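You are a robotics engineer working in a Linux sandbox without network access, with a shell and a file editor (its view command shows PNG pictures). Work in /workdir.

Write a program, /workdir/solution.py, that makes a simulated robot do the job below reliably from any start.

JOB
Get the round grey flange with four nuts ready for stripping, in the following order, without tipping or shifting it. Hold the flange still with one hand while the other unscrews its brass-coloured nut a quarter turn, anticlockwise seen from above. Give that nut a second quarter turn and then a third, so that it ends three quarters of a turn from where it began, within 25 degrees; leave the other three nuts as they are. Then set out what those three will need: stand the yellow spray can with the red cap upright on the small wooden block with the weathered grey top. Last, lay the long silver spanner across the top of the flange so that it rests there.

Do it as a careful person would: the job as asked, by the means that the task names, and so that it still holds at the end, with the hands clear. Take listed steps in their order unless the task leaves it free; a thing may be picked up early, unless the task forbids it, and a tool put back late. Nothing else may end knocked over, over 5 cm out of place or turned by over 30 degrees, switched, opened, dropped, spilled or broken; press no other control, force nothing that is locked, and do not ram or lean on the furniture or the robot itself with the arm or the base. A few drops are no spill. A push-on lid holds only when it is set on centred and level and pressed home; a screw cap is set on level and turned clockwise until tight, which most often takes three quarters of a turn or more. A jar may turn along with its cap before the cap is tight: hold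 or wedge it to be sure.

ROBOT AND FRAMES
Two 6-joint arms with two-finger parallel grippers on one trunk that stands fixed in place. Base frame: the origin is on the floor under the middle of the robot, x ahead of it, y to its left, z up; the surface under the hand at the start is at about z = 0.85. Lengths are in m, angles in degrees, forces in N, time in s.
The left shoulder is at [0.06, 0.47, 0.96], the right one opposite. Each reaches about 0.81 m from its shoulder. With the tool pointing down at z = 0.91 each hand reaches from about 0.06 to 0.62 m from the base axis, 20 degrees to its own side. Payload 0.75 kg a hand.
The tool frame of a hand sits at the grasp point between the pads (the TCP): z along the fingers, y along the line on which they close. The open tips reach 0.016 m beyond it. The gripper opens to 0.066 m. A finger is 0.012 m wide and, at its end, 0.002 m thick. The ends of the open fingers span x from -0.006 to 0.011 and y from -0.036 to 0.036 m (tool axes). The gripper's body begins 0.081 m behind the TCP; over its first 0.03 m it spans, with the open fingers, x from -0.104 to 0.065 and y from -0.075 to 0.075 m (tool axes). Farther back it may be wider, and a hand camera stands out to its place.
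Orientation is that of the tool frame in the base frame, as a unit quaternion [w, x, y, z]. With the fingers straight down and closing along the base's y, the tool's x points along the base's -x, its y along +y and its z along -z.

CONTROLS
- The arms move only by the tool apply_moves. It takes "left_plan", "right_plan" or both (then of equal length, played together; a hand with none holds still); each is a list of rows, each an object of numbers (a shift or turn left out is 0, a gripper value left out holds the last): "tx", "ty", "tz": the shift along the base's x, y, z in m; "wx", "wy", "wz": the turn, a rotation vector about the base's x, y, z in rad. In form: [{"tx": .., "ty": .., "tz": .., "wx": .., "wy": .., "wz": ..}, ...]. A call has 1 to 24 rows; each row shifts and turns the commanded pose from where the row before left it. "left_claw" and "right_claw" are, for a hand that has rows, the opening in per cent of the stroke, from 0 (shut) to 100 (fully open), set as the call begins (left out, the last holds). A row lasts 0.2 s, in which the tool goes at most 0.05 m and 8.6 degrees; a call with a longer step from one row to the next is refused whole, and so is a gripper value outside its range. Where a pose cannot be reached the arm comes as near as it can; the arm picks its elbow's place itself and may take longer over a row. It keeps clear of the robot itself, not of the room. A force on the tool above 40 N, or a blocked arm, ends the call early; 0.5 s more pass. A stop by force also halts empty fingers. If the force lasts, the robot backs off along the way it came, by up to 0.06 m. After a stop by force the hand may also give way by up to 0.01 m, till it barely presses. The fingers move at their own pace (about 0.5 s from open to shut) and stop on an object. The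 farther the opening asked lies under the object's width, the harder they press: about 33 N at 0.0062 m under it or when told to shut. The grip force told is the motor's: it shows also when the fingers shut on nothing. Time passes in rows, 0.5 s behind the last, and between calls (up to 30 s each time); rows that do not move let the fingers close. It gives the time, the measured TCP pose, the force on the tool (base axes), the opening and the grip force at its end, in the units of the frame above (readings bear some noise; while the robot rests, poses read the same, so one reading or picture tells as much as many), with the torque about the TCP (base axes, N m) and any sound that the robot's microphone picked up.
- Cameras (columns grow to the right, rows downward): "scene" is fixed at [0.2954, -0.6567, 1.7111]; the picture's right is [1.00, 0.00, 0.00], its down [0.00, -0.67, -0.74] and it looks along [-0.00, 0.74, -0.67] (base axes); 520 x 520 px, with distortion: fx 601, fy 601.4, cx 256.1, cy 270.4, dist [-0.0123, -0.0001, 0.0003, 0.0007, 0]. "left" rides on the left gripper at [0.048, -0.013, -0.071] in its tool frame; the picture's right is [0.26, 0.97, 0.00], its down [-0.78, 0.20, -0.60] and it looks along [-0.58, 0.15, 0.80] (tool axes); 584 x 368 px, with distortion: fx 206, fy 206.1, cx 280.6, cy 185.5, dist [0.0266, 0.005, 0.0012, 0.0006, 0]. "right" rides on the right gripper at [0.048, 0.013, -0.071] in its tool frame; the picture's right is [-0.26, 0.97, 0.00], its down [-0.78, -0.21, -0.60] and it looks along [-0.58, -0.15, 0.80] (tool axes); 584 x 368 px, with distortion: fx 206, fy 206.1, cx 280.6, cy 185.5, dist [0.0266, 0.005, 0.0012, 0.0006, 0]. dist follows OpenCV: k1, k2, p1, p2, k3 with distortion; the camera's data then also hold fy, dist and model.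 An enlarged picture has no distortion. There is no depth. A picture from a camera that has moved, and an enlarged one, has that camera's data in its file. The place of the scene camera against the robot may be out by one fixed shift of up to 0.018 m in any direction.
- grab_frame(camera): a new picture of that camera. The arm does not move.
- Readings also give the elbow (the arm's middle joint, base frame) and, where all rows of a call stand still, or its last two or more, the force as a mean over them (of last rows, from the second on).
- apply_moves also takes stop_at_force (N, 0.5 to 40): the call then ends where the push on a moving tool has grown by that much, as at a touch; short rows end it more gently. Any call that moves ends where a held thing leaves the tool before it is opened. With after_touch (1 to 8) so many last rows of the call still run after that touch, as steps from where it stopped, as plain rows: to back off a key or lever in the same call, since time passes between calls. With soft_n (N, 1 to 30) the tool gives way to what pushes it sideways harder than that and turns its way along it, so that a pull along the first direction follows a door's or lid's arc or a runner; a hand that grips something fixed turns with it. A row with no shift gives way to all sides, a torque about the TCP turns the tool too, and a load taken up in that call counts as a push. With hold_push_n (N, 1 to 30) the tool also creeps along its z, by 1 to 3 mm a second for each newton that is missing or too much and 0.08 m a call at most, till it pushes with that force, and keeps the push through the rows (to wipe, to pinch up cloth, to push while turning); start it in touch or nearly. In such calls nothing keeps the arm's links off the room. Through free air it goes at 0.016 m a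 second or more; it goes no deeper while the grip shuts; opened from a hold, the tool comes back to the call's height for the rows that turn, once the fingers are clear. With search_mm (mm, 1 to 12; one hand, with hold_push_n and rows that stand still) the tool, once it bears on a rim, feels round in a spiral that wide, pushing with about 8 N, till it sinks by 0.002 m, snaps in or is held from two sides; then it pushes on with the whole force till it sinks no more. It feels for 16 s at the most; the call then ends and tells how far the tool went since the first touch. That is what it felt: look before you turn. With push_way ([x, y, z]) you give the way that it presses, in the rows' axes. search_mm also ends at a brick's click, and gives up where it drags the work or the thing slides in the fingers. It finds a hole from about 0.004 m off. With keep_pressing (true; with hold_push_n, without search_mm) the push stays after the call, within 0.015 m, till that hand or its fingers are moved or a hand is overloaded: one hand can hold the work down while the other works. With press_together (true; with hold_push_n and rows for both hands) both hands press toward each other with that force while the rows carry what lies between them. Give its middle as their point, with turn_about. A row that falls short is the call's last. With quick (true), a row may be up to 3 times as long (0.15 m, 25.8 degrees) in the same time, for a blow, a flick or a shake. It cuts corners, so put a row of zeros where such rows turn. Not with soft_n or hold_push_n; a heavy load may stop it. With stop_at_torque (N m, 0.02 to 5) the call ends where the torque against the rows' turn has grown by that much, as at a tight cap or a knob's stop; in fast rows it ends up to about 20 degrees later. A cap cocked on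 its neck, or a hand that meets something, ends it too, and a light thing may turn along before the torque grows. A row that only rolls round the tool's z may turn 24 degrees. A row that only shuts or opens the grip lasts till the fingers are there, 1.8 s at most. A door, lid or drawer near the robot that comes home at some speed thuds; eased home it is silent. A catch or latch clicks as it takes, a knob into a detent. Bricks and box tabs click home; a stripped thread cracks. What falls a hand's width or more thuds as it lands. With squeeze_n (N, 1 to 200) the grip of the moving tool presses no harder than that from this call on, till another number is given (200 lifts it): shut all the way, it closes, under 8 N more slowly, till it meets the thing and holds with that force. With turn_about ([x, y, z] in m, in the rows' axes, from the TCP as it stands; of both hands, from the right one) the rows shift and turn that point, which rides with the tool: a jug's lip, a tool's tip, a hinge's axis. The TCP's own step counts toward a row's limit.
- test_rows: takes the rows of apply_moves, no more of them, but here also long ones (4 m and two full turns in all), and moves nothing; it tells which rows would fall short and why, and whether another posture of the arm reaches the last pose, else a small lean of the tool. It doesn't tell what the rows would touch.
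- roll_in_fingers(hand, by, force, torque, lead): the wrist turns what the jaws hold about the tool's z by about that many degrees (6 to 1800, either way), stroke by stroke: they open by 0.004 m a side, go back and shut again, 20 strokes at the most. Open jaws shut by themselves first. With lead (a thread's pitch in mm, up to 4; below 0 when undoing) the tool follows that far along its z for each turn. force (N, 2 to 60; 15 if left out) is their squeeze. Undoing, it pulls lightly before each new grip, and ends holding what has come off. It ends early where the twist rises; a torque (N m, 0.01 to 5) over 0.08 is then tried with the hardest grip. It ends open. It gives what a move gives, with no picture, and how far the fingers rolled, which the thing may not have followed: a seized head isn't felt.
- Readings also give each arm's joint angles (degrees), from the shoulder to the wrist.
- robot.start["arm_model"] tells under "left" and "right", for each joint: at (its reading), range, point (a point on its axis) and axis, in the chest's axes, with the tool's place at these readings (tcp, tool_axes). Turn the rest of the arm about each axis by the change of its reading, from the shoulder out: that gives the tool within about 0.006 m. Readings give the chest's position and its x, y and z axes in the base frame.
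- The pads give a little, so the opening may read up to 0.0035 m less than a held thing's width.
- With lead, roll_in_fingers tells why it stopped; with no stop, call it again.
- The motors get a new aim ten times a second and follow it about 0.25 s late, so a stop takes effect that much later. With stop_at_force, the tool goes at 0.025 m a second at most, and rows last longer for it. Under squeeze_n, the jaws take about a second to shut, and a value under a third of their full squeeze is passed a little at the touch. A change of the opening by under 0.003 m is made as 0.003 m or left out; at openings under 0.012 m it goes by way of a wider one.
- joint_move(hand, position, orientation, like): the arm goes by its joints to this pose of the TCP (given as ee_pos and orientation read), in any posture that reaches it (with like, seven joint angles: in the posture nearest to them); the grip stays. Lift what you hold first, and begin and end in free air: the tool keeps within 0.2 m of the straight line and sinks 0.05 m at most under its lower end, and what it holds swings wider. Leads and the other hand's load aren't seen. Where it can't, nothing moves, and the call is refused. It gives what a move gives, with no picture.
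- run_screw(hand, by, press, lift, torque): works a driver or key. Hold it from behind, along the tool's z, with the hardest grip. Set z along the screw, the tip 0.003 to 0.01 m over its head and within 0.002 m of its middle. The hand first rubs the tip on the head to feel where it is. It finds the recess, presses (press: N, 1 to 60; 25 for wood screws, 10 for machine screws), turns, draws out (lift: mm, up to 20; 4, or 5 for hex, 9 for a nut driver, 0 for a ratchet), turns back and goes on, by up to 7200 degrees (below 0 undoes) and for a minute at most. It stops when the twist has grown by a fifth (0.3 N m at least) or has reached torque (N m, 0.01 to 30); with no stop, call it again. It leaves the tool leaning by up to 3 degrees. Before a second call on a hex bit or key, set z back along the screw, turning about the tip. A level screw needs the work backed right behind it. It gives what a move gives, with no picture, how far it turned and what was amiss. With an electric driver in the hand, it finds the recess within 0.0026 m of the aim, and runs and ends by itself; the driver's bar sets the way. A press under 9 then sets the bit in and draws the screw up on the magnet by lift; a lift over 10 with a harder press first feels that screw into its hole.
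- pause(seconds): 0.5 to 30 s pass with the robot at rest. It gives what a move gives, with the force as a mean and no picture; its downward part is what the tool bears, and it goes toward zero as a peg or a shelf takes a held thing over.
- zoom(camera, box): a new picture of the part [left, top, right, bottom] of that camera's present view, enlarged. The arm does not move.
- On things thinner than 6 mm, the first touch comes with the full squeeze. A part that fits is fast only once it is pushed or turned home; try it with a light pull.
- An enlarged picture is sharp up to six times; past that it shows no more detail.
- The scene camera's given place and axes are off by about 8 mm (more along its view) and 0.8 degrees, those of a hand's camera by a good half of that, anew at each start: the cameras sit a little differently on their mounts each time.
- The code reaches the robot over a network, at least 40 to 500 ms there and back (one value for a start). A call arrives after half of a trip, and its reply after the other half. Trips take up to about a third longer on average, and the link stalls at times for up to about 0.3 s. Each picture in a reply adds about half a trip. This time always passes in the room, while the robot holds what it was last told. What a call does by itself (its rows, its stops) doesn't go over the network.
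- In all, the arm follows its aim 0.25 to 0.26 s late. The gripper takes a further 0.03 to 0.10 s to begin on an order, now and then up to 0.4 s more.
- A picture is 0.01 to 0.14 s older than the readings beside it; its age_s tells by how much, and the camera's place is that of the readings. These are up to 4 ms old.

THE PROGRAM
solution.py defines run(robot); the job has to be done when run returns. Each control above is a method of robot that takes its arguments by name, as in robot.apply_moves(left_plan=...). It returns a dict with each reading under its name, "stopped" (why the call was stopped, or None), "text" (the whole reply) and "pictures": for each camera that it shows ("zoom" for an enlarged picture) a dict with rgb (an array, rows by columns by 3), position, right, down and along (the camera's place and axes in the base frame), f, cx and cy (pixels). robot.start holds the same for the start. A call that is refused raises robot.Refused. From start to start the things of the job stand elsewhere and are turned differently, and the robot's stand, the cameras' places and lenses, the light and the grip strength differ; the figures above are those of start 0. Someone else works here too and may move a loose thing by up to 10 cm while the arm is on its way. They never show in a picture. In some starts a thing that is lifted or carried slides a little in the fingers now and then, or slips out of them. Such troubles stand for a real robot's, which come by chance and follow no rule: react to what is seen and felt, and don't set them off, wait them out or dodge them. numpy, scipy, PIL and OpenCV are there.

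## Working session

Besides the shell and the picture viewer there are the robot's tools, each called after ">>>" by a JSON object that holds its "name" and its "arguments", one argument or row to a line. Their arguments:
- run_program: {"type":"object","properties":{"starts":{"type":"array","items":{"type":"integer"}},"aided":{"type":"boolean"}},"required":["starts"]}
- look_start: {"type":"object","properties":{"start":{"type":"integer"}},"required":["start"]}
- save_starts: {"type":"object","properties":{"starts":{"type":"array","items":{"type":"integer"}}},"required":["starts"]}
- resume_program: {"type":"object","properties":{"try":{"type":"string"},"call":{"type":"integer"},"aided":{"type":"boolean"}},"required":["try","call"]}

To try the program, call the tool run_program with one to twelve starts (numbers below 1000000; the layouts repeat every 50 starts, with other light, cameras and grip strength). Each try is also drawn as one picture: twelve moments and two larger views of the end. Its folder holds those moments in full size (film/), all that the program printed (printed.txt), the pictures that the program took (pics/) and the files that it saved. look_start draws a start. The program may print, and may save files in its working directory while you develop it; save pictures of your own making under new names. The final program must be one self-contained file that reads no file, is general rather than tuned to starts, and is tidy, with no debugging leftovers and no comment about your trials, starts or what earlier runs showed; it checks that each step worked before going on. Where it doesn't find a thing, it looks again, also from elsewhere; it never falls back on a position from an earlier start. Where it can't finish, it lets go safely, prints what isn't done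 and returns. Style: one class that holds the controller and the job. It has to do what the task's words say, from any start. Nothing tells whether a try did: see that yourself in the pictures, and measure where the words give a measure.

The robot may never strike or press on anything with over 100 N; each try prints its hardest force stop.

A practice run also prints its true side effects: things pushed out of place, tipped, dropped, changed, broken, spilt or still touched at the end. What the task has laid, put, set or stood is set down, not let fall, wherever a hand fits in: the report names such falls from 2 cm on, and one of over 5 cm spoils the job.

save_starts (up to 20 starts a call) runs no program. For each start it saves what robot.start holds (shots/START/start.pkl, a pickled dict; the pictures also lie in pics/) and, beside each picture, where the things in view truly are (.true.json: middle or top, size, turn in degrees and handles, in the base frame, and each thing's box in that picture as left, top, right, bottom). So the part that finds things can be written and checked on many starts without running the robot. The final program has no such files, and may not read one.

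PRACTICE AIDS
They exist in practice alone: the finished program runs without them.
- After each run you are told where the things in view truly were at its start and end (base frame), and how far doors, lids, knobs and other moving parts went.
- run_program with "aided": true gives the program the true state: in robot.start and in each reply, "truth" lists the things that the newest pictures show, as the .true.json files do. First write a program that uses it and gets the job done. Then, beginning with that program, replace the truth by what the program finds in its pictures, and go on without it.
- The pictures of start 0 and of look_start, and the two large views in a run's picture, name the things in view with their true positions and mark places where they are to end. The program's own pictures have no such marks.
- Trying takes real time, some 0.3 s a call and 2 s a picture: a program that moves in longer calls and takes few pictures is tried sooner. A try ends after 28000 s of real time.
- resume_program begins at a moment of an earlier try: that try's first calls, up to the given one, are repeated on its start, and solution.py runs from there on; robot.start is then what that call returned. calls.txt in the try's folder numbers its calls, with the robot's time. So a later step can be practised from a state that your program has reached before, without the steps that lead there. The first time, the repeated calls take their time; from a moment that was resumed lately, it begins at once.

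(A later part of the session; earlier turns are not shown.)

```bash
cd /workdir && cat src/f_job.py
```

```text
# ------------------------------------------------------ the controller and job

ROW_KEYS = ("tx", "ty", "tz", "wx", "wy", "wz")
STILL = np.zeros(6)
OTHER = dict(left="right", right="left")
THINGS = ("flange", "can", "block", "spanner", "beam")
ATTEMPTS, HOLD_FORCE, LONGEST_STROKE = 5, 8, 33.0

# What a hand holds: the thing, its pose in the tool frame, and the hand's pose when it took it.
Load = namedtuple("Load", "name pose source")


def require(condition, trouble):
    if not condition:
        raise RuntimeError(trouble)


class FlangeJob:
    """Drives the robot through the job. A step that goes wrong raises RuntimeError and is begun afresh."""

    def __init__(self, robot):
        self.robot, self.state = robot, robot.start
        self.start_poses = {hand: self.reading(hand) for hand in HANDS}
        self.aimed_axes = {hand: self.reading(hand)[1] for hand in HANDS}
        self.skew = {hand: np.eye(3) for hand in HANDS}
        self.rise = {hand: 0.0 for hand in HANDS}
        self.camera_error = {camera: np.zeros(3) for camera in (*HANDS, "scene")}
        self.load = {hand: None for hand in HANDS}
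        self.layout, self.overviews = {}, []
        self.turned, self.corner, self.unseen_stroke = 0.0, None, 0.0

    # Readings and their corrections

    def reading(self, hand):
        axes = Rotation.from_quat(np.roll(self.state[hand + "_orientation"], -1)).as_matrix()
        return np.array(self.state[hand + "_ee_pos"]), axes

    def skew_at(self, hand, position):
        """The turn from the hand's read axes to its true ones; it goes round with the arm."""
        frame = turn(UP, azimuth(hand, position))
        return frame @ self.skew[hand] @ frame.T

    def as_read(self, hand, pose):
        return pose[0] - self.rise[hand] * UP, self.skew_at(hand, pose[0]).T @ pose[1]

    def pose(self, hand):
        position, axes = self.reading(hand)
        return position + self.rise[hand] * UP, self.skew_at(hand, position) @ axes

    def opening(self, hand):
        return self.state[hand + "_finger_gap"]

    def level(self, hand, seen, yaw=None):
        """Correct the hand's readings so that a thing it saw stands on the bench, with this yaw if given."""
        tcp = self.pose(hand)[0]
        fix = Rotation.from_rotvec(swing_between(seen[1][:, 2], UP)).as_matrix()
        if yaw is not None:
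            fix = turn(UP, yaw - heading(fix @ seen[1][:, 0])) @ fix
        frame = turn(UP, azimuth(hand, tcp))
        origin = tcp + fix @ (seen[0] - tcp)
        self.skew[hand] = frame.T @ fix @ frame @ self.skew[hand]
        self.rise[hand] += BENCH_Z - origin[2]
        return on_bench(origin[0], origin[1], heading(fix @ seen[1][:, 0]))

    def shift_layout(self, shift):
        self.layout = {name: shifted(pose, shift) for name, pose in self.layout.items()}
        self.camera_error["scene"] += shift

    # Moving

    def send(self, hand, steps, **options):
        """Run steps (a shift and a rotation vector each) as rows. Returns why the robot stopped, or None."""
        for first in range(0, len(steps), 24):
            batch = steps[first:first + 24]
            for step in batch:
                self.aimed_axes[hand] = Rotation.from_rotvec(step[3:]).as_matrix() @ self.aimed_axes[hand]
            rows = [dict(zip(ROW_KEYS, step.tolist())) for step in batch]
            self.state = self.robot.apply_moves(**{hand + "_plan": rows}, **options)
            if self.state["stopped"] or "out of reach" in self.state["text"]:
                self.aimed_axes[hand] = self.reading(hand)[1]
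                return self.state["stopped"] or "out of reach"
        return None

    def follow(self, hand, poses, stride):
        """Move from where the hand is through poses; the rows get shorter near full stretch."""
        steps, last = [], (self.reading(hand)[0], self.aimed_axes[hand])
        for pose in poses:
            target = self.as_read(hand, pose)
            change = np.r_[target[0] - last[0], rotvec(target[1] @ last[1].T)]
            length = min(stride, max(0.008, 0.4 * reach_slack(hand, target)))
            count = int(max(np.linalg.norm(change[:3]) / length, np.degrees(np.linalg.norm(change[3:])) / 6.5)) + 1
            steps += [change / count] * count
            last = target
        return self.send(hand, steps + [STILL])

    def settle(self, hand, pose, level=0.002, upright=0.004, tries=10):
        """Close in on a pose nearby, from above where it lies lower. Tells whether the soft joints got there."""
        gain, before = 1.0, 0.0
        for attempt in range(tries + 1):
            error = pose[0] - self.pose(hand)[0]
            askew = np.degrees(np.linalg.norm(rotvec(self.as_read(hand, pose)[1] @ self.aimed_axes[hand].T)))
            there = np.hypot(*error[:2]) < level and abs(error[2]) < upright and askew < 1.5
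            if there or attempt == tries:
                return there
            bounced = error[2] * before < 0 and abs(error[2]) > upright
            gain, before = (0.3 * gain if bounced else min(2 * gain, 1.0)), error[2]
            rise = gain * (error[2] + 0.35 * max(-error[2] - upright, 0))
            self.follow(hand, [shifted(pose, (rise - error[2]) * UP)], 0.012)

    def lift(self, hand, by, way=UP):
        """Draw the hand away by at least most of this distance, however hard it was pressing."""
        start = self.pose(hand)
        for _ in range(5):
            if (self.pose(hand)[0] - start[0]) @ way > 0.7 * by:
                break
            self.follow(hand, [within_reach(hand, shifted(start, by * way), 0.006)], 0.012)

    def travel(self, hand, pose, lowest=0.0):
        """Go to a pose in free air, over the things that are in the way."""
        load = self.load[hand]
        room = dict(without(self.layout, load and load.name), hand=self.pose(OTHER[hand]))
        points = load and place(load.pose, LOAD_POINTS[load.name])
        for stride in (0.02 if load else 0.035, 0.015, 0.008):
            if not self.follow(hand, route(room, hand, self.pose(hand), pose, self.opening(hand), points, lowest), stride):
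                return
        raise RuntimeError(f"the {hand} arm was stopped on its way")

    def park(self, hand):
        pose = SHOULDER[hand] + 0.26 * bearing(-20) + 0.20 * UP, tool_axes(-20, 80)
        if np.linalg.norm(pose[0] - self.pose(hand)[0]) > 0.05:
            self.travel(hand, pose)

    def grip(self, hand, gap):
        self.send(hand, [STILL], **{hand + "_claw": 100 * gap / FULL_GAP})

    def roll(self, hand, degrees):
        """Turn the wrist alone, anticlockwise seen from behind the hand."""
        count = int(abs(degrees) / 7) + 1
        step = np.r_[0, 0, 0, -np.radians(degrees) / count * self.aimed_axes[hand][:, 2]]
        self.send(hand, [step] * count + [STILL])

    def push_down(self, hand, force, inward=0.0, **options):
        """Sink until the hand bears on something with this force, slanting toward the shoulder if asked."""
        way = -UP - inward * bearing(azimuth(hand, self.pose(hand)[0]))
        for _ in range(4):
            before = self.pose(hand)[0][2]
            self.send(hand, [STILL] * 10, hold_push_n=force, push_way=(way / np.linalg.norm(way)).tolist(), **options)
            if before - self.pose(hand)[0][2] < 0.002:
                break

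    # Looking

    def view(self, camera):
        return self.view_of(camera, self.robot.grab_frame(camera=camera)["pictures"][camera])

    def placed(self, camera, picture, taken_at=None):
        """A picture with its camera's place corrected, and carried along if the hand has moved since."""
        if camera == "scene":
            return dict(picture, position=picture["position"] + self.camera_error[camera])
        then, now = taken_at or self.reading(camera), self.pose(camera)
        position = place(now, local(then, picture["position"]) + self.camera_error[camera])
        return dict(picture, position=position, **{a: now[1] @ then[1].T @ picture[a] for a in ("right", "down", "along")})

    def view_of(self, camera, picture):
        sides = () if camera == "scene" else (1, -1)
        fingers = [place(self.pose(camera), finger_corners(side, self.opening(camera))) for side in sides]
        return masked(make_view(self.placed(camera, picture)), fingers, 0.7)

    def close_up(self, camera, point, radius):
        """An enlarged picture of what lies within a radius of a point."""
        whole = self.placed(camera, self.robot.start["pictures"][camera], self.start_poses.get(camera))
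        height, width = whole["rgb"].shape[:2]
        depth = max((point - whole["position"]) @ whole["along"], 0.03)
        half = np.clip(radius * whole["f"] / depth, 16, height / 2)
        u, v = np.clip(project(whole, point), half, [width - half, height - half])
        box = [int(u - half), int(v - half), int(u + half), int(v + half)]
        return self.view_of(camera, self.robot.zoom(camera=camera, box=box)["pictures"]["zoom"])

    def calibrate(self, hand, view):
        """Find the camera's true place on the hand from where the open fingers show."""
        pose, gap = self.pose(hand), self.opening(hand)
        bare = dict(view, clear=np.ones_like(view["clear"]))
        fits = [fit(bare, lambda eye: fingers_outline(gap), shifted(pose, pose[1] @ [x, y, 0]), [0.006] * 3 + [0.02] * 3, 0.005)
                for x, y in product((-0.004, 0.004), repeat=2)]
        seen, support, _ = max(fits, key=lambda result: result[1])
        if support > 0.7:
            self.camera_error[hand] = self.camera_error[hand] - local(pose, seen[0])
        return support > 0.7

    def look_from(self, hand, point, back, height, pitch):
        """Bring a hand's camera to bear on a point of the bench."""
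        yaw = azimuth(hand, point)
        back = min(back, level_distance(point, SHOULDER[hand]) - 0.2)
        pose = on_bench(*point[:2])[0] - back * bearing(yaw) + height * UP, tool_axes(yaw, pitch)
        while hand_clearance(self.layout, hand, within_reach(hand, pose, 0.04), FULL_GAP) < 0.04 and pose[0][2] < 1.2:
            pose = shifted(pose, 0.02 * UP)
        self.travel(hand, within_reach(hand, pose, 0.04))

    def survey(self, *names):
        """Find things in the scene camera's picture. Returns the names of those that don't show."""
        view, missing = self.view("scene"), []
        for name in names:
            seen = seek(view, self.layout, name, (0.45, 0.0), 0.62, 0.8)
            if seen is None:
                missing.append(name)
                continue
            if name == "flange":
                near = self.close_up("scene", place(seen, [0, 0, 0.02]), 0.11)
                seen = face_brass(near, fit(near, flange_outline, seen, [0.03, 0.03, 0.03, 0.8, 0.8, 0.01], 0.003)[0])[0]
                seen = through_nut(seen, fit_nut(near, seen))
                self.camera_error["scene"][2] += BENCH_Z - seen[0][2]
                view = dict(view, position=view["position"] + (BENCH_Z - seen[0][2]) * UP)
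            self.layout[name] = at_rest(name, seen)
        self.overviews.append(view)
        return missing

    def find(self, *names):
        """Find things with the scene camera, else with the arms out of its way, else from the hands."""
        missing = self.survey(*names)
        if missing:
            for hand in HANDS:
                self.park(hand)
            missing = self.survey(*missing)
        for hand, y in (("left", 0.35), ("left", 0.05), ("right", -0.35), ("right", -0.05)):
            if missing:
                self.look_from(hand, np.array([0.45, y]), 0.15, 0.30, 70)
                missing = [name for name in missing if not self.sight(hand, name, (0.45, y), 0.35)]
                self.park(hand)
        require(set(missing) <= {"beam"}, f"cannot find the {' or the '.join(missing)}")

    def sight(self, camera, name, near=None, reach=0.14):
        """Look for a thing near a point, or near its last place, and enter it in the layout. Tells whether it shows."""
        near = self.layout[name][0] if near is None else near
        view = self.close_up(camera, near + TOP[name] / 2 * UP, 0.18) if camera == "scene" else self.view(camera)
        seen = seek(view, self.layout, name, near, reach, 0.8 if camera == "scene" else 2)
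        if seen is not None:
            self.layout[name] = at_rest(name, face_brass(view, seen)[0] if name == "flange" else seen)
            self.overviews.append(view)
        return seen is not None

    def sight_flange(self, hand, slant):
        """The flange and its brass nut as a hand sees them, near where the layout has them."""
        view, known = self.view(hand), self.layout["flange"]
        seen = locate(view, "flange", known[0], 0.06, slant)
        require(seen is not None, "the flange is not where it was")
        faced, clearness = face_brass(view, seen)
        if clearness < 0.3:
            faced = seen[0], seen[1] @ turn(UP, yaw_of(known) - yaw_of(seen))
        require(abs(wrap(yaw_of(faced) - yaw_of(known))) < 12, "the flange has been turned")
        nut = fit_nut(self.close_up(hand, place(faced, [BOLT_R, 0, BRASS_TOP]), 0.03), faced)
        return through_nut(faced, nut), nut

    def take_bearings(self, hand):
        """Bring a hand's readings and the layout into agreement by a look at the flange."""
        known = self.layout["flange"]
        shift = self.level(hand, self.sight_flange(hand, 4)[0], yaw_of(known))[0] - known[0]
        require(np.linalg.norm(shift) < 0.045, "the flange has been moved")
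        self.shift_layout(shift)

    # The nut

    def plan_hands(self):
        """Plan both hands' places on the flange; the can is set aside if it leaves the right arm no way."""
        def room_by_can(hold):
            return hand_clearance(dict(can=self.layout["can"]), "right", compose(self.layout["flange"], hold.pose), hold.gap)

        free = plan_hold(without(self.layout, "can"))
        if room_by_can(free) < 0.05:
            self.look_at_can()
        if room_by_can(free) > 0.025:
            return free
        cramped = plan_hold(self.layout)
        if cramped.cost < free.cost + 0.3 and room_by_can(cramped) > 0.022:
            return cramped
        spot = plan_aside(self.layout, free, self.overviews)
        require(spot is not None, "there is no place to set the can aside")
        self.set_can_aside(spot)
        return free

    def hold_flange(self, hold):
        """Press the right hand's fingertips on the flange."""
        def target(height):
            return shifted(compose(self.layout["flange"], hold.pose), height * UP)

        self.grip("right", hold.gap)
        self.travel("right", within_reach("right", target(0.065), 0.008))
        for height in (0.05, 0.025):
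            self.settle("right", target(height), 0.004, 0.008, 4)
            known = self.layout["flange"]
            seen, support, _ = fit(self.view("right"), flange_outline, known, [0.012, 0.012, 0.008, 2, 2, 0.01], 0.008)
            if height > 0.03:
                require(support > 0.45, "the flange is not under the right hand")
            if support > 0.45:
                self.shift_layout(self.level("right", seen)[0] - known[0])
        self.settle("right", target(0.012), 0.002, 0.007, 6)
        short = max(0.003 - reach_slack("right", self.as_read("right", target(-PRESS_DEPTH))), 0)
        self.push_down("right", HOLD_FORCE, short / PRESS_DEPTH, keep_pressing=True)
        miss = self.pose("right")[0] - target(0)[0]
        require(abs(miss[2]) < 0.006 and np.hypot(*miss[:2]) < 0.015, "the right hand missed the flange's top")

    def count_turn(self, nut):
        """Add up the nut's turn from where its corners point; they repeat every 60 degrees."""
        pose, support = nut
        require(support > 0.55, "the brass nut does not show clearly")
        corner = yaw_of(pose) - yaw_of(self.layout["flange"])
        if self.corner is not None:
            self.turned += self.unseen_stroke / 2 + wrap(corner - self.corner - self.unseen_stroke / 2, 60)
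        self.corner, self.unseen_stroke = corner, 0.0

    def check_nut_from_above(self):
        seen, (nut, support) = self.sight_flange("left", 2)
        self.layout["flange"] = self.level("left", seen, yaw_of(self.layout["flange"]))
        self.count_turn((compose(self.layout["flange"], relative(seen, nut)), support))

    def check_nut_between_fingers(self):
        """Measure the nut from close by. Tells whether it showed well enough."""
        flange = self.layout["flange"]
        nut, support = fit_nut(self.close_up("left", place(flange, [BOLT_R, 0, BRASS_TOP]), 0.025), flange)
        if support > 0.7:
            self.layout["flange"] = shifted(flange, (nut[0] - place(flange, [BOLT_R, 0, 0])) * [1, 1, 0])
            self.count_turn((nut, support))
        return support > 0.7

    def stroke(self, hold, most):
        """Take the nut by two flats and turn it by at most this much, within the wrist's free sector."""
        def flats():
            return hold.yaw + (self.corner + yaw_of(self.layout["flange"]) - hold.yaw + 3) % 60 - 3

        def at_nut(yaw):
            return nut_pose(self.layout["flange"], yaw, hold.lean)

        now, yaw = self.pose("left"), flats()
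        if np.linalg.norm(now[0] - at_nut(yaw)[0]) > 0.012 or abs(wrap(yaw_of(now) - yaw_of(at_nut(yaw)))) > 10:
            self.rise_off_nut()
            self.settle("left", backed(at_nut(yaw), NUT_HOVER), 0.004, 0.008, 4)
            self.check_nut_from_above()
            yaw += wrap(flats() - yaw, 60)
            self.settle("left", backed(at_nut(yaw), NUT_HOVER - 0.008), 0.003, 0.009, 4)
            self.settle("left", at_nut(yaw), 0.002, 0.0033)
            self.check_nut_between_fingers()
        if not self.settle("left", at_nut(yaw), 0.0025, 0.0033):
            return
        self.grip("left", 0.0)
        if abs(self.opening("left") - NUT_FLATS) < 0.0035:
            self.unseen_stroke = min(most, LONGEST_STROKE, hold.yaw + STROKE_ROOM - 3 - yaw)
            self.roll("left", self.unseen_stroke)
        self.grip("left", NUT_GAP)
        if not self.check_nut_between_fingers():
            self.rise_off_nut()
            self.check_nut_from_above()

    def rise_off_nut(self):
        now = self.pose("left")
        missing = BENCH_Z + STUD_TOP + TIP_Z + 0.014 - now[0][2]
        if missing > 0:
            self.lift("left", missing + 0.003, -now[1][:, 2])

    def turn_nut(self):
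        self.find(*THINGS)
        self.park("right")
        self.look_from("left", self.layout["flange"][0], 0.07, 0.17, 78)
        self.survey(*THINGS)
        self.take_bearings("left")
        self.overviews.append(self.view("left"))
        self.park("left")
        self.look_from("right", self.layout["flange"][0], 0.13, 0.17, 60)
        self.take_bearings("right")
        hold = self.plan_hands()
        self.hold_flange(hold)
        pressing = self.pose("right")[0]
        self.grip("left", NUT_GAP)
        above = backed(nut_pose(self.layout["flange"], hold.yaw + STROKE_ROOM / 3, hold.lean), 0.10)
        self.travel("left", within_reach("left", above))
        self.check_nut_from_above()
        for goal in (90, 180, 270):
            for _ in range(12):
                if self.turned > goal - 4:
                    break
                require(np.linalg.norm(self.pose("right")[0] - pressing) < 0.008, "the right hand has lost its hold")
                self.stroke(hold, goal - self.turned)
            require(abs(self.turned - goal) < 12 or goal < min(self.turned, 270), "the nut does not follow the fingers")
        self.rise_off_nut()
        self.settle("left", within_reach("left", above), 0.01, 0.02, 3)
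        self.check_nut_from_above()
        require(abs(self.turned - 270) < 15, "the nut is not at three quarters of a turn")

    # Carrying

    def take(self, hand, name, pose):
        """Shut the fingers on a thing that has this pose."""
        self.grip(hand, 0.0)
        self.load[hand] = Load(name, relative(self.pose(hand), pose), self.pose(hand))
        require(self.holds(hand), f"the fingers missed the {name}")

    def holds(self, hand):
        if self.load[hand]:
            width = dict(can=2 * CAP_R, spanner=SPANNER_W)[self.load[hand].name]
            if abs(self.opening(hand) - width + 0.001) > 0.0045:
                self.load[hand] = None
        return self.load[hand] is not None

    def check_load(self, hand):
        name = self.load[hand].name
        require(self.holds(hand), f"the {name} slipped out")

    def carried(self, hand):
        return compose(self.pose(hand), self.load[hand].pose)

    def bringing(self, hand, pose):
        """The hand's pose that gives what it holds this pose."""
        return compose(pose, relative(self.load[hand].pose, (np.zeros(3), np.eye(3))))

    def put_down(self, hand):
        """Lower what the hand holds until it is borne, let go and draw the fingers clear."""
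        name = self.load[hand].name
        self.push_down(hand, 2)
        self.layout[name] = at_rest(name, self.carried(hand))
        self.load[hand] = None
        self.grip(hand, FULL_GAP if name == "can" else SPANNER_GAP - 0.008)
        self.lift(hand, 0.09, -self.pose(hand)[1][:, 2])

    def put_back(self, hand):
        """Return what the hand holds to where it came from."""
        above = shifted(self.load[hand].source, 0.025 * UP)
        self.lift(hand, 0.02)
        self.travel(hand, above)
        self.settle(hand, above, 0.004, 0.008, 3)
        if self.holds(hand):
            self.put_down(hand)

    # The can

    def look_at_can(self):
        self.look_from("right", self.layout["can"][0], 0.09, self.layout["can"][0][2] - BENCH_Z + 0.30, 70)
        require(self.sight("right", "can"), "the can is not where it was")

    def pick_can(self, destination):
        """Take the can by its cap, steeply but so that the arm reaches the destination too."""
        self.grip("right", FULL_GAP)
        self.look_at_can()
        feet = self.layout["can"][0], destination + 0.03 * UP
        pitch = next((p for p in (55, 45, 35) if min(reach_slack("right", cap_pose(foot, p)) for foot in feet) > 0.045), 25)
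        self.travel("right", backed(cap_pose(feet[0], pitch), 0.085))
        self.settle("right", backed(cap_pose(feet[0], pitch), 0.07), 0.004, 0.008, 4)
        seen = locate(self.view("right"), "can", feet[0], 0.03, 2)
        require(seen is not None, "the can is not before the fingers")
        foot = place(seen, [0, 0, CAP_GRIP_Z]) - CAP_GRIP_Z * UP
        for back in (0.05, 0.0):
            there = self.settle("right", backed(cap_pose(foot, pitch), back), 0.003, 0.006, 6)
        require(there, "the right hand does not get round the can's cap")
        self.take("right", "can", (foot, turn(UP, azimuth("right", foot))))

    def carry_can(self, foot):
        """Lift the can and bring its foot here, upright."""
        pose = self.bringing("right", (foot, turn(UP, azimuth("right", foot))))
        require(reach_slack("right", pose) > 0.01, "the can's place is out of reach")
        self.settle("right", shifted(self.pose("right"), (foot - self.carried("right")[0]) * UP), 0.008, 0.008, 5)
        self.check_load("right")
        self.travel("right", pose)
        self.settle("right", pose, 0.004, 0.008, 3)
        self.check_load("right")

    def set_can_aside(self, spot):
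        self.pick_can(spot)
        self.carry_can(spot + 0.03 * UP)
        self.put_down("right")
        self.look_at_can()

    def sight_can_over_block(self, touching):
        """The carried can as the scene camera sees it, and the way from its foot to the middle of the block's top."""
        foot = self.carried("right")[0]
        view = self.close_up("scene", foot + 0.08 * UP, 0.17)
        can = locate(view, "can", foot, 0.05, 3)
        self.check_load("right")
        require(can is not None, "the carried can does not show")
        self.layout["can"] = can
        block = seek(view, self.layout, "block", self.layout["block"][0], 0.14, 0.8)
        require(block is not None, "the block does not show")
        self.layout["block"], top = at_rest("block", block), block[0] + BLOCK[2] * UP
        height = top[2] if touching and -0.012 < foot[2] - top[2] < 0.025 else foot[2]
        ray = can[0] - view["position"]
        can = shifted(can, ray * (height - can[0][2]) / ray[2])
        return can, top - can[0]

    def can_is_set(self):
        self.find("can", "block")
        self.sight("scene", "can")
        along, across, height = np.abs(local(self.layout["block"], self.layout["can"][0]))
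        return along < 0.05 and across < 0.02 and height > 0.02

    def stand_can(self):
        if self.can_is_set():
            return
        self.pick_can(self.layout["block"][0] + BLOCK[2] * UP)
        self.carry_can(self.layout["block"][0] + (BLOCK[2] + 0.025) * UP)
        touching = False
        for attempt in range(8):
            can, way = self.sight_can_over_block(touching)
            if touching and np.linalg.norm(way) < 0.007 + 0.001 * attempt and tilt_of(can) < 5:
                break
            upright = nudged(can, np.r_[way + 0.018 * UP, swing_between(can[1][:, 2], UP)])
            pose = compose(upright, relative(can, self.pose("right")))
            if touching:
                self.lift("right", 0.015)
            self.settle("right", pose, 0.003, 0.006, 5)
            touching = np.hypot(*way[:2]) < 0.02
            if touching:
                self.push_down("right", 2)
        else:
            raise RuntimeError("the can does not get onto the block")
        self.put_down("right")
        self.withdraw()
        require(self.can_is_set(), "the can is not on the block")

    # The spanner

    def pick_spanner(self):
        """Take the spanner by its middle."""
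        self.grip("left", FULL_GAP)
        self.look_from("left", self.layout["spanner"][0], 0.06, 0.20, 80)
        require(self.sight("left", "spanner"), "the spanner is not where it was")
        grip = plan_spanner_grip(self.layout, self.overviews)
        self.travel("left", shifted(compose(self.layout["spanner"], grip), 0.10 * UP))
        for height in (0.09, 0.04):
            self.settle("left", shifted(compose(self.layout["spanner"], grip), height * UP), 0.004, 0.01, 3)
            seen, support, _ = fit(self.view("left"), spanner_outline, self.layout["spanner"], [0.01, 0.01, 0.005, 0.5, 1, 4], 0.007)
            require(support > 0.4, "the spanner is not under the fingers")
            self.layout["spanner"] = at_rest("spanner", seen)
        self.grip("left", SPANNER_GAP)
        target = compose(self.layout["spanner"], grip)
        self.settle("left", shifted(target, 0.015 * UP), 0.003, 0.007, 5)
        self.push_down("left", 2)
        self.take("left", "spanner", compose(self.pose("left"), relative(grip, (np.zeros(3), np.eye(3)))))
        self.lift("left", 0.05)
        self.check_load("left")
        return grip

    def spanner_is_laid(self):
        self.find("flange", "spanner")
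        self.sight("scene", "spanner")
        along, across, height = np.abs(local(self.layout["spanner"], self.layout["flange"][0]))
        return along < 0.04 and across < 0.022 and height > 0.02

    def lay_spanner(self):
        if self.spanner_is_laid():
            return
        grip = self.pick_spanner()
        laid = plan_lay(self.layout, self.overviews, grip)[1]
        across = relative(self.layout["flange"], laid)
        self.travel("left", within_reach("left", shifted(compose(laid, grip), 0.085 * UP)), BENCH_Z + 0.13)
        for height in (0.06, 0.015):
            self.check_load("left")
            self.layout["flange"] = self.level("left", self.sight_flange("left", 2)[0])
            laid = compose(self.layout["flange"], across)
            self.settle("left", shifted(compose(laid, grip), height * UP), 0.003, 0.007, 5)
        self.check_load("left")
        self.put_down("left")
        self.withdraw()
        require(self.spanner_is_laid(), "the spanner is not across the flange")

    # The job

    def withdraw(self):
        """Put back what is held, free the fingers and park both hands."""
        for hand in HANDS:
            if self.holds(hand):
                self.put_back(hand)
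            if hand == "left" and self.opening(hand) < NUT_GAP - 0.005:
                self.grip(hand, NUT_GAP)
            if self.pose(hand)[0][2] < BENCH_Z + 0.11:
                self.lift(hand, 0.08, -self.pose(hand)[1][:, 2] if hand == "left" else UP)
            self.park(hand)
            if self.opening(hand) < FULL_GAP - 0.003:
                self.grip(hand, FULL_GAP)

    def attempt(self, step):
        """Run a step until it has worked and the hands are clear. Tells whether it did."""
        for count in range(ATTEMPTS):
            try:
                if count:
                    self.withdraw()
                step()
                self.withdraw()
                return True
            except (RuntimeError, self.robot.Refused) as trouble:
                print(f"Trouble: {trouble}.")
        return False

    def run(self):
        for hand in HANDS:
            self.calibrate(hand, self.view_of(hand, self.robot.start["pictures"][hand]))
        steps = [(self.turn_nut, "turning the brass nut"), (self.stand_can, "standing the can on the block"),
                 (self.lay_spanner, "laying the spanner across the flange")]
        for index, (step, _) in enumerate(steps):
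            if not self.attempt(step):
                self.attempt(self.withdraw)
                print("Not done: " + ", ".join(what for _, what in steps[index:]) + ".")
                return
        print(f"Done: the nut is turned by {self.turned:.0f} degrees, the can and the spanner are set out.")


def run(robot):
    FlangeJob(robot).run()
```

```bash
cd /workdir && ls dev runs && cat dev/mk.py dev/full.py dev/hooks.py dev/lib.py dev/sec.sh dev/around.sh
```

```text
dev:
around.sh
base.py
calib.py
cols.py
e1.py
e2.py
e3.py
e4.py
e5.py
e6.py
e7.py
e8.py
full.py
grid.py
hooks.py
joints.py
lay.pkl
layouts.py
lib.py
m.png
m2.png
mk.py
mont.py
rect.py
scenes_0.png
scenes_12.png
scenes_18.png
scenes_6.png
sec.sh
show.py
src_012
t_can.py
t_can2.py
t_can3.py
t_cb.py
t_cv.py
t_dims.py
t_dims2.py
t_hold.py
t_nut.py
t_plan.py
t_plan2.py
t_scene.py
t_scene2.py
t_seek.py
t_skew.py
t_sp.py
t_tips.py
t_truth.py
topview.py

runs:
003_start6
004_start11
005_start16
006_start10
006_start11
006_start17
006_start8
007_start2
007_start8
008_start21
009_start1
009_start11
009_start6
009_start7
010_start1
010_start8
011_start1
011_start2
011_start7
012_start0
012_start1
012_start2
012_start3
012_start4
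012_start7
013_start0
013_start11
013_start14
013_start17
013_start23
013_start26
013_start6
013_start7
import sys,glob
src=''.join(open(f).read() for f in sorted(glob.glob('/workdir/src/*.py')))
if sys.argv[1]!='final': src+=open('/workdir/dev/hooks.py').read()+open('/workdir/dev/'+sys.argv[1]).read()
compile(src,'solution.py','exec'); open('/workdir/solution.py','w').write(src)
def run(robot):
    dev_job(robot).run()


# ---- development hooks
import builtins as _b, pickle as _pk, time as _time
np.set_printoptions(precision=4, suppress=True, linewidth=200)
_LOG = open('log.txt', 'w')
_CALLS = open('calls.pkl', 'wb')
def log(*a): _b.print(*a, file=_LOG, flush=True)
def mm(v, d=1): return '[' + ' '.join(f'{x * 1000:.{d}f}' for x in v) + ']'
def ls(v, d=0): return '[' + ' '.join(f'{x:.{d}f}' for x in v) + ']'
class Proxy:
    def __init__(s, robot): s._r = robot; s.start = robot.start; s.Refused = robot.Refused; s.n = 0; s.job = None; s.truth = {}; s.note(robot.start); s.last = robot.start
    def note(s, r):
        for t in r.get('truth') or []: s.truth[t['name']] = t
    def __getattr__(s, name):
        def call(**kw):
            r = getattr(s._r, name)(**kw); s.n += 1; s.note(r)
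            _pk.dump((s.n, name, kw, {k: v for k, v in r.items() if k not in ('pictures', 'truth')}), _CALLS); _CALLS.flush()
            if 'left_ee_pos' in r and s.job:
                for h in [h for h in HANDS if h + '_plan' in kw] or HANDS:
                    rows = kw.get(h + '_plan', []); d = np.sum([[q[k] for k in ROW_KEYS] for q in rows] + [STILL], axis=0)
                    p = np.array(r[h + '_ee_pos']); R = Rotation.from_quat(np.roll(r[h + '_orientation'], -1)).as_matrix(); o = 'left' if h == 'right' else 'right'
                    log(f"#{s.n} t{r['t']:.0f} {h[0].upper()}{len(rows)}", *[f'{k}={round(v, 1) if isinstance(v, float) else v}' for k, v in kw.items() if not k.endswith(('_plan', '_way'))], mm(p), 'cmd', mm(d[:3]), f'{np.degrees(np.linalg.norm(d[3:])):.0f}d', 'err', mm(p - s.last[h + '_ee_pos'] - d[:3]),
                        'rot', f"{np.degrees(np.linalg.norm(rotvec(R @ s.job.aimed_axes[h].T))):.1f}", 'F', ls(r[h + '_force']), 'gap', round(r[h + '_finger_gap'] * 1000, 1), f"{r[h + '_gripper_force']:.0f}N", 'o', mm([r[o + '_ee_pos'][2]]), f"{r[o + '_force'][2]:.0f}", r['stopped'] or '')
                extra = [l for l in r['text'].split('\n') if l.strip() and not l.startswith(('left_', 'right_', 't:', 'chest')) and 'joints allow' not in l and not l.startswith('stops so far')]
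                if extra: log('   ', ' | '.join(extra)[:400])
                s.last = r
            elif name == 'test_rows': log('test', r['text'][:300])
            return r
        return call
_view_of = FlangeJob.view_of
def view_of(self, camera, picture):
    v = _view_of(self, camera, picture); n = self.robot.n
    _pk.dump(dict({k: x for k, x in v.items() if k not in ('maps', 'clear')}, clear=v['clear'].astype(np.uint8), layout=dict(self.layout), tools={h: self.pose(h) for h in HANDS}, gaps={h: self.opening(h) for h in HANDS}, truth=dict(self.robot.truth)), open(f'v{n:03d}_{camera}.pkl', 'wb'))
    log(f'  v{n:03d}_{camera}')
    return v
FlangeJob.view_of = view_of
def fmt(x):
    if isinstance(x, tuple) and len(x) == 2 and np.shape(x[1]) == (3, 3): return f'({mm(x[0])} yaw {yaw_of(x):.1f} tilt {tilt_of(x):.1f})'
    if isinstance(x, dict): return '{..}' if 'rgb' in x else '{' + ', '.join(f'{k}: {fmt(v)}' for k, v in x.items()) + '}'
    if isinstance(x, (tuple, list)): return '(' + ', '.join(fmt(y) for y in x[:6]) + ')'
    if isinstance(x, (float, np.floating)): return f'{x:.4g}'
    return str(x)
def trace(owner, name):
    f = owner[name] if isinstance(owner, dict) else getattr(owner, name)
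    def g(*a, **k):
        r = f(*a, **k)
        log('  >', name, fmt([x for x in a if isinstance(x, (str, int, float))]), '->', fmt(r))
        if name == 'level': log('     skew', ls(np.degrees(rotvec(a[0].skew[a[1]])), 1), 'rise', mm([a[0].rise[a[1]]]))
        return r
    owner.__setitem__(name, g) if isinstance(owner, dict) else setattr(owner, name, g)
for _n in list(globals()):
    if _n in ('best_fit', 'face_brass', 'fit_nut', 'plan_hold', 'plan_aside', 'plan_spanner_grip'): trace(globals(), _n)
for _n in dir(FlangeJob):
    if _n.startswith(('calibrate', 'settle', 'level', 'sight_can')): trace(FlangeJob, _n)
def dev_job(robot):
    p = Proxy(robot); job = FlangeJob(p); p.job = job; return job
def print(*a): _b.print(*a); log('!!!', *a)
_count = FlangeJob.count_turn
def count_turn(self, nut):
    _count(self, nut); t = self.robot.truth.get('brass flange nut', {}).get('now')
    log(f'  = turned {self.turned:.1f} truth', t and round(t - 1080, 1), 'nut in tool', mm(local(self.pose('left'), place(nut[0], [0, 0, BRASS_TOP]))))
FlangeJob.count_turn = count_turn
def announce(name):
    f = getattr(FlangeJob, name)
    def g(*a, **k):
        log('==', name); return f(*a, **k)
    setattr(FlangeJob, name, g)
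for _n in ('turn_nut', 'hold_flange', 'stroke', 'pick_can', 'carry_can', 'put_down', 'put_back', 'set_can_aside', 'stand_can', 'pick_spanner', 'lay_spanner', 'withdraw'): announce(_n)
_fit = fit
import sys as _sys
def fit(*a):
    r = _fit(*a)
    if _sys._getframe(1).f_locals.get('self') is not None and _sys._getframe(1).f_code.co_name not in ('<listcomp>', 'calibrate'): log('  > fit', fmt(r), 'moved', mm(r[0][0] - a[2][0]))
    return r
_hold = FlangeJob.hold_flange
def hold_flange(self, hold):
    try: _hold(self, hold)
    finally:
        f = self.layout['flange']; P = self.pose('right'); t = local(f, place(P, np.vstack([finger_corners(s, self.opening('right'))[:4] for s in (1, -1)]))); t = t[t[:, 2].argmin()]
        log('  = hold miss', mm(P[0] - compose(f, hold.pose)[0]), 'tip r', mm([np.hypot(*t[:2]), t[2] - FLANGE_H]), 'slack', mm([reach_slack('right', self.reading('right'))]))
FlangeJob.hold_flange = hold_flange
import sys,types,glob,pickle,json,os
sys.path.insert(0,'/workdir/dev')
from mont import mont
def build(parts=None):
    fs=sorted(glob.glob('/workdir/src/*.py'))
    return ''.join(open(f).read() for f in fs if parts is None or os.path.basename(f)[0] in parts)
S=types.ModuleType('S'); exec(compile(build(),'solution','exec'),S.__dict__)
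globals().update({k:v for k,v in S.__dict__.items() if not k.startswith('__')})
np.set_printoptions(precision=4,suppress=True,linewidth=200)
def qR(q): return Rotation.from_quat([q[1],q[2],q[3],q[0]]).as_matrix()
def draw(view,outline,pose,im=None,col=(255,0,255),k=1):
    if im is None:
        im=view['rgb'].copy()
        if k!=1: im=cv2.resize(im,None,fx=k,fy=k,interpolation=cv2.INTER_CUBIC)
    e=outline(local(pose,view['position']))
    for u in (project(view,place(pose,e[:,:3]))+.5)*k-.5:
        if abs(u).max()<5000: cv2.circle(im,(int(round(u[0]*16)),int(round(u[1]*16))),14,col,-1,cv2.LINE_AA,4)
    return im
TN=dict(flange='bolted pipe flange',can='rust remover',block='weathered block',spanner='bench spanner',beam='pine trial beam')
#!/bin/bash
# sec.sh run from-pattern lines [skip-pattern]
awk -v p="$2" '$0 ~ p {f=1} f' runs/$1/log.txt | grep -v "^    stops so far" | grep -v "${4:-zzzz}" | sed -e 's/ rot [0-9.]* / /; s/ o \[[0-9.]*\] -\?[0-9]* / /; s/ 0d err/ err/; s/\.[0-9]\([] ]\)/\1/g' | cut -c1-170 | head -$3
#!/bin/bash
# around.sh run pattern before after
grep -B$3 -A$4 -m1 -- "$2" runs/$1/log.txt | grep -v "settle\|locate\|face_brass\|fit_nut\|level\|skew\|stroke" | sed -e 's/ rot [0-9.]* / /; s/ 0d err/ err/' | cut -c1-175
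```

```bash
cd /workdir && cat dev/t_sp.py dev/t_scene2.py dev/show.py dev/t_truth.py dev/t_cb.py dev/t_hold.py dev/t_plan2.py dev/topview.py
```

```text
from t_cv import *
from multiprocessing import Pool
import re
def cands(v,lay,near,reach,slant):
    hulls=[place(lay[o],p) for o,p in [('can',CAN_POINTS),('flange',FLANGE_POINTS)] if o in lay]
    v=masked(v,hulls,0); c=search(v,'spanner',on_bench(*near[:2])[0],reach,slant)
    c=[(p,s) for p,s in c if thing_distance('flange',lay['flange'],place(p,CORES['spanner'])).min()>0]
    c+=search(v,'spanner',lay['flange'][0]+FLANGE_H*UP,.07,slant)
    out=[]
    for p,s in c:
        f,sup,vis=fit(v,spanner_outline,p,[.02,.02,.004*slant,slant,slant,8],.008); out.append((f,s,sup,vis))
    return out
def one(f):
    v=loadv(f); lay=v['layout']; T=v['truth'].get('bench spanner')
    if 'flange' not in lay or T is None: return
    t=np.array(T['centre'])
    r=cands(v,lay,(.45,0),.62,.8)
    m=lambda x:(x[2]*min(1,x[3]/.4)+x[1])/2
    ok=lambda x:level_distance(x[0][0],t)<.045 and abs(wrap(yaw_of(x[0])-T['yaw'],180))<6
    b=lambda L:'%.2f (s%.2f e%.2f v%.2f)'%(m(max(L,key=m)),*max(L,key=m)[1:]) if L else 'none'
    return f[14:-10]+' z%.0f'%(t[2]*1000)+' true '+b([x for x in r if ok(x)])+' false '+b([x for x in r if not ok(x)])
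if __name__=='__main__':
    fs=[]
    for run in sorted(glob.glob('/workdir/runs/01[23]_*')):
        L=open(run+'/log.txt').read().split('\n'); seen=set()
        for f in sorted(glob.glob(run+'/v*_scene.pkl')):
            v=pickle.load(open(f,'rb'))
            if v['f']>750 or 'spanner' not in v['layout'] or 'can' not in v['layout'] or 'bench spanner' not in v['truth']: continue
            key=(str(v['truth']['bench spanner']['centre']),v['layout']['can'][0][2]>.87)
            if key in seen: continue
            seen.add(key); fs.append(f)
    for s in Pool(2).imap(one,fs):
        if s: print(s)
from t_cv import *
from layouts import truth,start,IDS
import time
LAY=pickle.load(open('/workdir/dev/lay.pkl','rb'))
def one(i):
    pic=dict(start(i)['pictures']['scene']); T=LAY[i]; s=f'{i:2d}'; t0=time.time()
    v=make_view(pic); f=locate(v,'flange',np.array([.45,0.1,.85]),.45,.8)
    f,_,_=fit(v,flange_outline,f,[.03,.03,.03,.8,.8,.01],.002)
    pic['position']=pic['position']+T['flange'][0]-f[0]; v=make_view(pic); lay=dict(flange=T['flange'])
    for n in ('can','block','can','spanner','beam'):
        q=seek(v,lay,n,(.45,0),.62,.8)
        if q is None: s+=f' |{n[:2]} NONE'; continue
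        lay[n]=at_rest(n,q)
        s+=f' |{n[:2]} {np.round((q[0]-T[n][0])*1000).astype(int)} {wrap(yaw_of(q)-yaw_of(T[n]),360 if n=="spanner" else 180)*(n!="can"):.0f}'
    return s+f' {time.time()-t0:.0f}s'
if __name__=='__main__':
    from multiprocessing import Pool
    for s in Pool(2).imap(one,IDS): print(s)
from t_cv import *
# show.py run/view ... : draws the layout as it stood at the NEXT saved view (i.e. after the fit)
ims=[];L=[]
args=sys.argv[1:]; sc=1
if args[0].startswith('x'): sc=float(args.pop(0)[1:])
for f in args:
    run,n=f.split('/'); fs=sorted(glob.glob(f'/workdir/runs/{run}/v*.pkl')); k=[i for i,x in enumerate(fs) if os.path.basename(x).startswith(f'v{int(n):03d}')][0]
    v=loadv(fs[k]); lay=pickle.load(open(fs[min(k+1,len(fs)-1)],'rb'))['layout']; im=v['rgb'].copy()
    for name,col in dict(can=(255,0,255),block=(0,255,255),spanner=(255,0,0),flange=(0,255,0)).items():
        if name in lay: draw(v,OUTLINES[name],lay[name],im,col)
    ims.append(im);L.append(f)
mont(ims,'/workdir/dev/m.png',3,L,sc)
import sys,glob,pickle,numpy as np
run=sys.argv[1]; names=sys.argv[2:]
last={}
for f in sorted(glob.glob(f'/workdir/runs/{run}/v*.pkl')):
    v=pickle.load(open(f,'rb'))
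    for n,t in v['truth'].items():
        if any(k in n for k in names):
            s=[t.get(k) for k in('centre','yaw','tilt','now') if k in t]
            if str(s)!=last.get(n): print(f.split('/')[-1],n,s); last[n]=str(s)
from t_cv import *
import re
for run in sys.argv[1:]:
    lines=open(f'/workdir/runs/{run}/log.txt').read().split('\n')
    last=None
    for l in lines:
        m=re.match(r'  (v\d+_scene)',l)
        if m: last=m.group(1)
        if 'sight_can_over_block' in l:
            v=loadv(f'/workdir/runs/{run}/{last}.pkl'); T=v['truth']
            c=np.array(T['rust remover']['centre']); b=np.array(T['weathered block']['centre'])
            way=np.array([float(x) for x in re.findall(r'-?\d+\.\d*',l.split('[')[-1])])
            print(run,last,'true mid-block',((c-b)*1000-[0,0,137.5]).round(0),'tilt',T['rust remover'].get('tilt'),'est foot',(-way*1000).round(0), l.split('->')[1].split(')')[0], 'el',round(np.degrees(np.arcsin(-v['along'][2]))))
from t_cv import *
import re
for run in sorted(glob.glob('/workdir/runs/01[2-9]_*')):
    L=open(run+'/log.txt').read().split('\n'); T=np.array(pickle.load(open(glob.glob(run+'/v001_scene.pkl')[0],'rb'))['truth']['bolted pipe flange']['centre']); out=[]
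    u=bearing(azimuth('right',T))
    for i,l in enumerate(L):
        if 'level (right)' in l:
            p=np.array([float(x) for x in re.findall(r'-?\d+\.?\d*',l.split('[')[1])[:3]])/1000
            out.append('%.0f'%((p-T)@u*1000)+L[i+1].split('skew')[1].replace(' rise ','').replace('.0','').strip())
    print(run[14:],'d%.0f'%(level_distance(T,SHOULDER['right'])*1000),' '.join(out[:3]))
from t_plan import *
def one(i):
    lay=LAY[i]; t0=time.time(); res=plan_hold(without(lay,'can')); dt=time.time()-t0
    return f'{i:2d} d{level_distance(lay["flange"][0],SHOULDER["right"])*1000:.0f} '+report(lay,res)+f' {dt:.0f}s'
if __name__=='__main__':
    from multiprocessing import Pool
    ids=[int(a) for a in sys.argv[1:]] or sorted(IDS,key=lambda i:-level_distance(LAY[i]["flange"][0],SHOULDER["right"]))
    for s in Pool(2).imap(one,ids): print(s,flush=True)
from lib import *
LAY=pickle.load(open('/workdir/dev/lay.pkl','rb'))
def top(lay,poses=(),S=900,x0=.2,y0=.45,W=560,H=700):
    im=np.full((H,W,3),235,np.uint8)
    px=lambda p:np.c_[(np.atleast_2d(p)[:,0]-x0)*S,(y0-np.atleast_2d(p)[:,1])*S].astype(np.int32)
    def rect(pose,l,w,c): cv2.fillConvexPoly(im,px(place(pose,[(l/2,w/2,0),(-l/2,w/2,0),(-l/2,-w/2,0),(l/2,-w/2,0)])),c)
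    rect(lay['beam'],*BEAM[:2],(230,200,150)); rect(lay['block'],*BLOCK[:2],(150,140,130)); rect(lay['spanner'],SPANNER_L,.015,(120,120,160))
    f=lay['flange']; c=lambda p,r,col:cv2.circle(im,tuple(map(int,px(p)[0])),int(r*S),col,-1)
    c(f[0],FLANGE_R,(130,140,150)); c(f[0],BORE_R,(235,235,235))
    for a in (0,90,180,270): c(place(f,BOLT_R*bearing(a)),.011,(220,170,0) if a==0 else (60,60,60))
    if 'can' in lay: c(lay['can'][0],CAN_R,(220,30,30))
    for P,gap,col in poses:
        for side in (1,-1): cv2.polylines(im,[cv2.convexHull(px(place(P,finger_corners(side,gap))))],True,col,1)
        for lo,hi in BODY_BOXES: cv2.polylines(im,[cv2.convexHull(px(place(P,list(product(*zip(lo,hi))))))],True,col,1)
    return im
if __name__=='__main__':
    ims=[]
    for i in map(int,sys.argv[1:]):
        lay=LAY[i]; cost,rel,lean,yaw=plan_hold({k:v for k,v in lay.items() if k!='can'})[:4]
        ims.append(top(lay,[(compose(lay['flange'],rel),0,(0,0,255)),(nut_pose(lay['flange'],yaw+30,lean),NUT_GAP,(0,140,0))]))
    mont(ims,'dev/m.png',3,sys.argv[1:],.8)
```

```bash
cd /workdir && cat dev/t_plan.py dev/t_cv.py dev/layouts.py; grep -n "plan_hold\|hold miss\|!!!" runs/013_start11/log.txt runs/013_start23/log.txt | cut -c1-250
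```

```text
from lib import *
from layouts import IDS
import time
LAY=pickle.load(open('/workdir/dev/lay.pkl','rb'))
def report(lay,res):
    cost,rel,gap,lean,yaw=res; f=lay['flange']; P=compose(f,rel); z=P[1][:,2]
    tips=place(P,np.vstack([finger_corners(s,gap)[:4] for s in (1,-1)])); tip=tips[tips[:,2].argmin()]; lt=local(f,tip)
    pts=place(P,np.vstack([finger_points(gap),BODY_POINTS]))
    cl={n:thing_distance(n,lay[n],pts).min() for n in ('beam','block')}
    hh=min(hand_distance(local(nut_pose(f,y,lean),pts),NUT_GAP).min() for y in yaw+np.linspace(0,STROKE_ROOM,12))
    pitch=np.degrees(np.arcsin(-z[2])); roll=np.degrees(rotvec(tool_axes(heading(z),pitch).T@P[1]))[2]
    return (f"cost {cost:5.2f} gap {gap*1000:2.0f} r {np.hypot(*lt[:2]):.3f} slant {heading(z)-heading(tip-SHOULDER['right']):3.0f} pitch {pitch:2.0f} roll {roll:3.0f} slack {reach_slack('right',P)*1000:3.0f} bench {(place(P,BODY_POINTS)[:,2].min()-.85)*1000:2.0f} "
      f"beam {cl['beam']*1000:3.0f} blk {cl['block']*1000:3.0f} can {hand_clearance({'can':lay['can']},'right',P,gap)*1000:3.0f} nuts {thing_distance('nuts',f,pts).min()*1000:2.0f} hands {hh*1000:3.0f} | yaw {yaw:4.0f} lean {np.hypot(*lean):2.0f} slack {reach_slack('left',nut_pose(f,yaw,lean))*1000:2.0f}")
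from lib import *
import sys
def loadv(f):
    v=pickle.load(open(f,'rb')); v['maps']=colour_maps(v['rgb']); v['clear']=v['clear'].astype(np.float32); return v
if __name__=='__main__':
    ims=[];L=[]
    for f in sys.argv[1:]:
        v=loadv('/workdir/runs/'+f+'.pkl'); im=draw(v,can_outline,v['layout']['can']); 
        if 'block' in v['layout']: draw(v,OUTLINES['block'],v['layout']['block'],im,(0,255,255))
        ims.append(im);L.append(f)
    mont(ims,'/workdir/dev/m.png',3,L)
import pickle, json, numpy as np, os, glob
def truth(i):
    T={}
    for c in ('left','right','scene'):
        for t in json.load(open(f'/workdir/shots/{i}/pics/000_{c}.true.json'))['things']:
            T[t['name']]=t
    return T
def start(i): return pickle.load(open(f'/workdir/shots/{i}/start.pkl','rb'))
IDS=sorted(int(os.path.basename(p)) for p in glob.glob('/workdir/shots/*'))
if __name__=='__main__':
  SL=np.array([.06,.47]);SR=np.array([.06,-.47])
  for i in IDS:
    T=truth(i); g=lambda n:np.array(T[n]['centre'][:2]) if n in T else np.full(2,np.nan)
    f,n,c,b,s=[g(k) for k in ['bolted pipe flange','brass flange nut','rust remover','weathered block','bench spanner']]
    N=np.linalg.norm
    u=(f-SR)/N(f-SR); v=np.array([-u[1],u[0]])
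    print(f"{i:2d} f{f} DR {N(f-SR):.3f} DL {N(f-SL):.3f} nut L {N(n-SL):.3f} R {N(n-SR):.3f} nut(u,v) {(n-f)@u:6.3f} {(n-f)@v:6.3f}| can r {N(c-SR):.2f} lat {(c-SR)@v:6.3f} | blk R {N(b-SR):.2f} L {N(b-SL):.2f} lat {(b-SR)@v:6.3f} df {N(b-f):.2f} dc {N(b-c):.2f}| sp L {N(s-SL):.2f} df {N(s-f):.2f}| nail {g('outer nail')} {T['bolted pipe flange']['foot_top_z']}")
runs/013_start11/log.txt:46:  > plan_hold () -> (4.24, ([-76.6 40.3 65.0] yaw 106.5 tilt 104.0), 0.062, [-0.1696 -0.0297], -70.94)
runs/013_start11/log.txt:71:  = hold miss [-3.0 -2.9 -13.7] tip r [74.3 -13.1] slack [10.9]
runs/013_start11/log.txt:72:!!! Trouble: the right hand missed the flange's top.
runs/013_start11/log.txt:119:  > plan_hold () -> (5.137, ([-78.1 13.1 69.0] yaw -86.4 tilt 104.0), 0.062, [ 0.4425 -0.73  ], -16.56)
runs/013_start11/log.txt:142:  = hold miss [-1.3 -2.8 -1.9] tip r [75.0 -2.3] slack [9.7]
runs/013_start11/log.txt:503:!!! Trouble: the spanner slipped out.
runs/013_start11/log.txt:566:!!! Trouble: the spanner slipped out.
runs/013_start11/log.txt:583:!!! Done: the nut is turned by 271 degrees, the can and the spanner are set out.
runs/013_start23/log.txt:46:  > plan_hold () -> (4.012, ([-5.5 79.5 69.1] yaw -159.6 tilt 104.0), 0.062, [-2.6063  0.8922], -49.13)
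runs/013_start23/log.txt:51:  > plan_hold () -> (4.977, ([-7.7 77.2 70.4] yaw 14.3 tilt 104.0), 0.062, [-3.8448  0.681 ], 51.78)
runs/013_start23/log.txt:114:  = hold miss [2.2 -0.8 27.2] tip r [67.4 27.9] slack [7.0]
runs/013_start23/log.txt:115:!!! Trouble: the right hand missed the flange's top.
runs/013_start23/log.txt:171:  > plan_hold () -> (4.313, ([-6.1 79.3 69.1] yaw -160.0 tilt 104.0), 0.062, [-2.9997  0.7147], -69.09)
runs/013_start23/log.txt:210:  = hold miss [-3.0 -11.2 -4.0] tip r [80.4 -4.4] slack [14.3]
runs/013_start23/log.txt:647:!!! Trouble: the carried can does not show.
runs/013_start23/log.txt:825:!!! Trouble: the can does not get onto the block.
runs/013_start23/log.txt:1027:!!! Done: the nut is turned by 273 degrees, the can and the spanner are set out.
```

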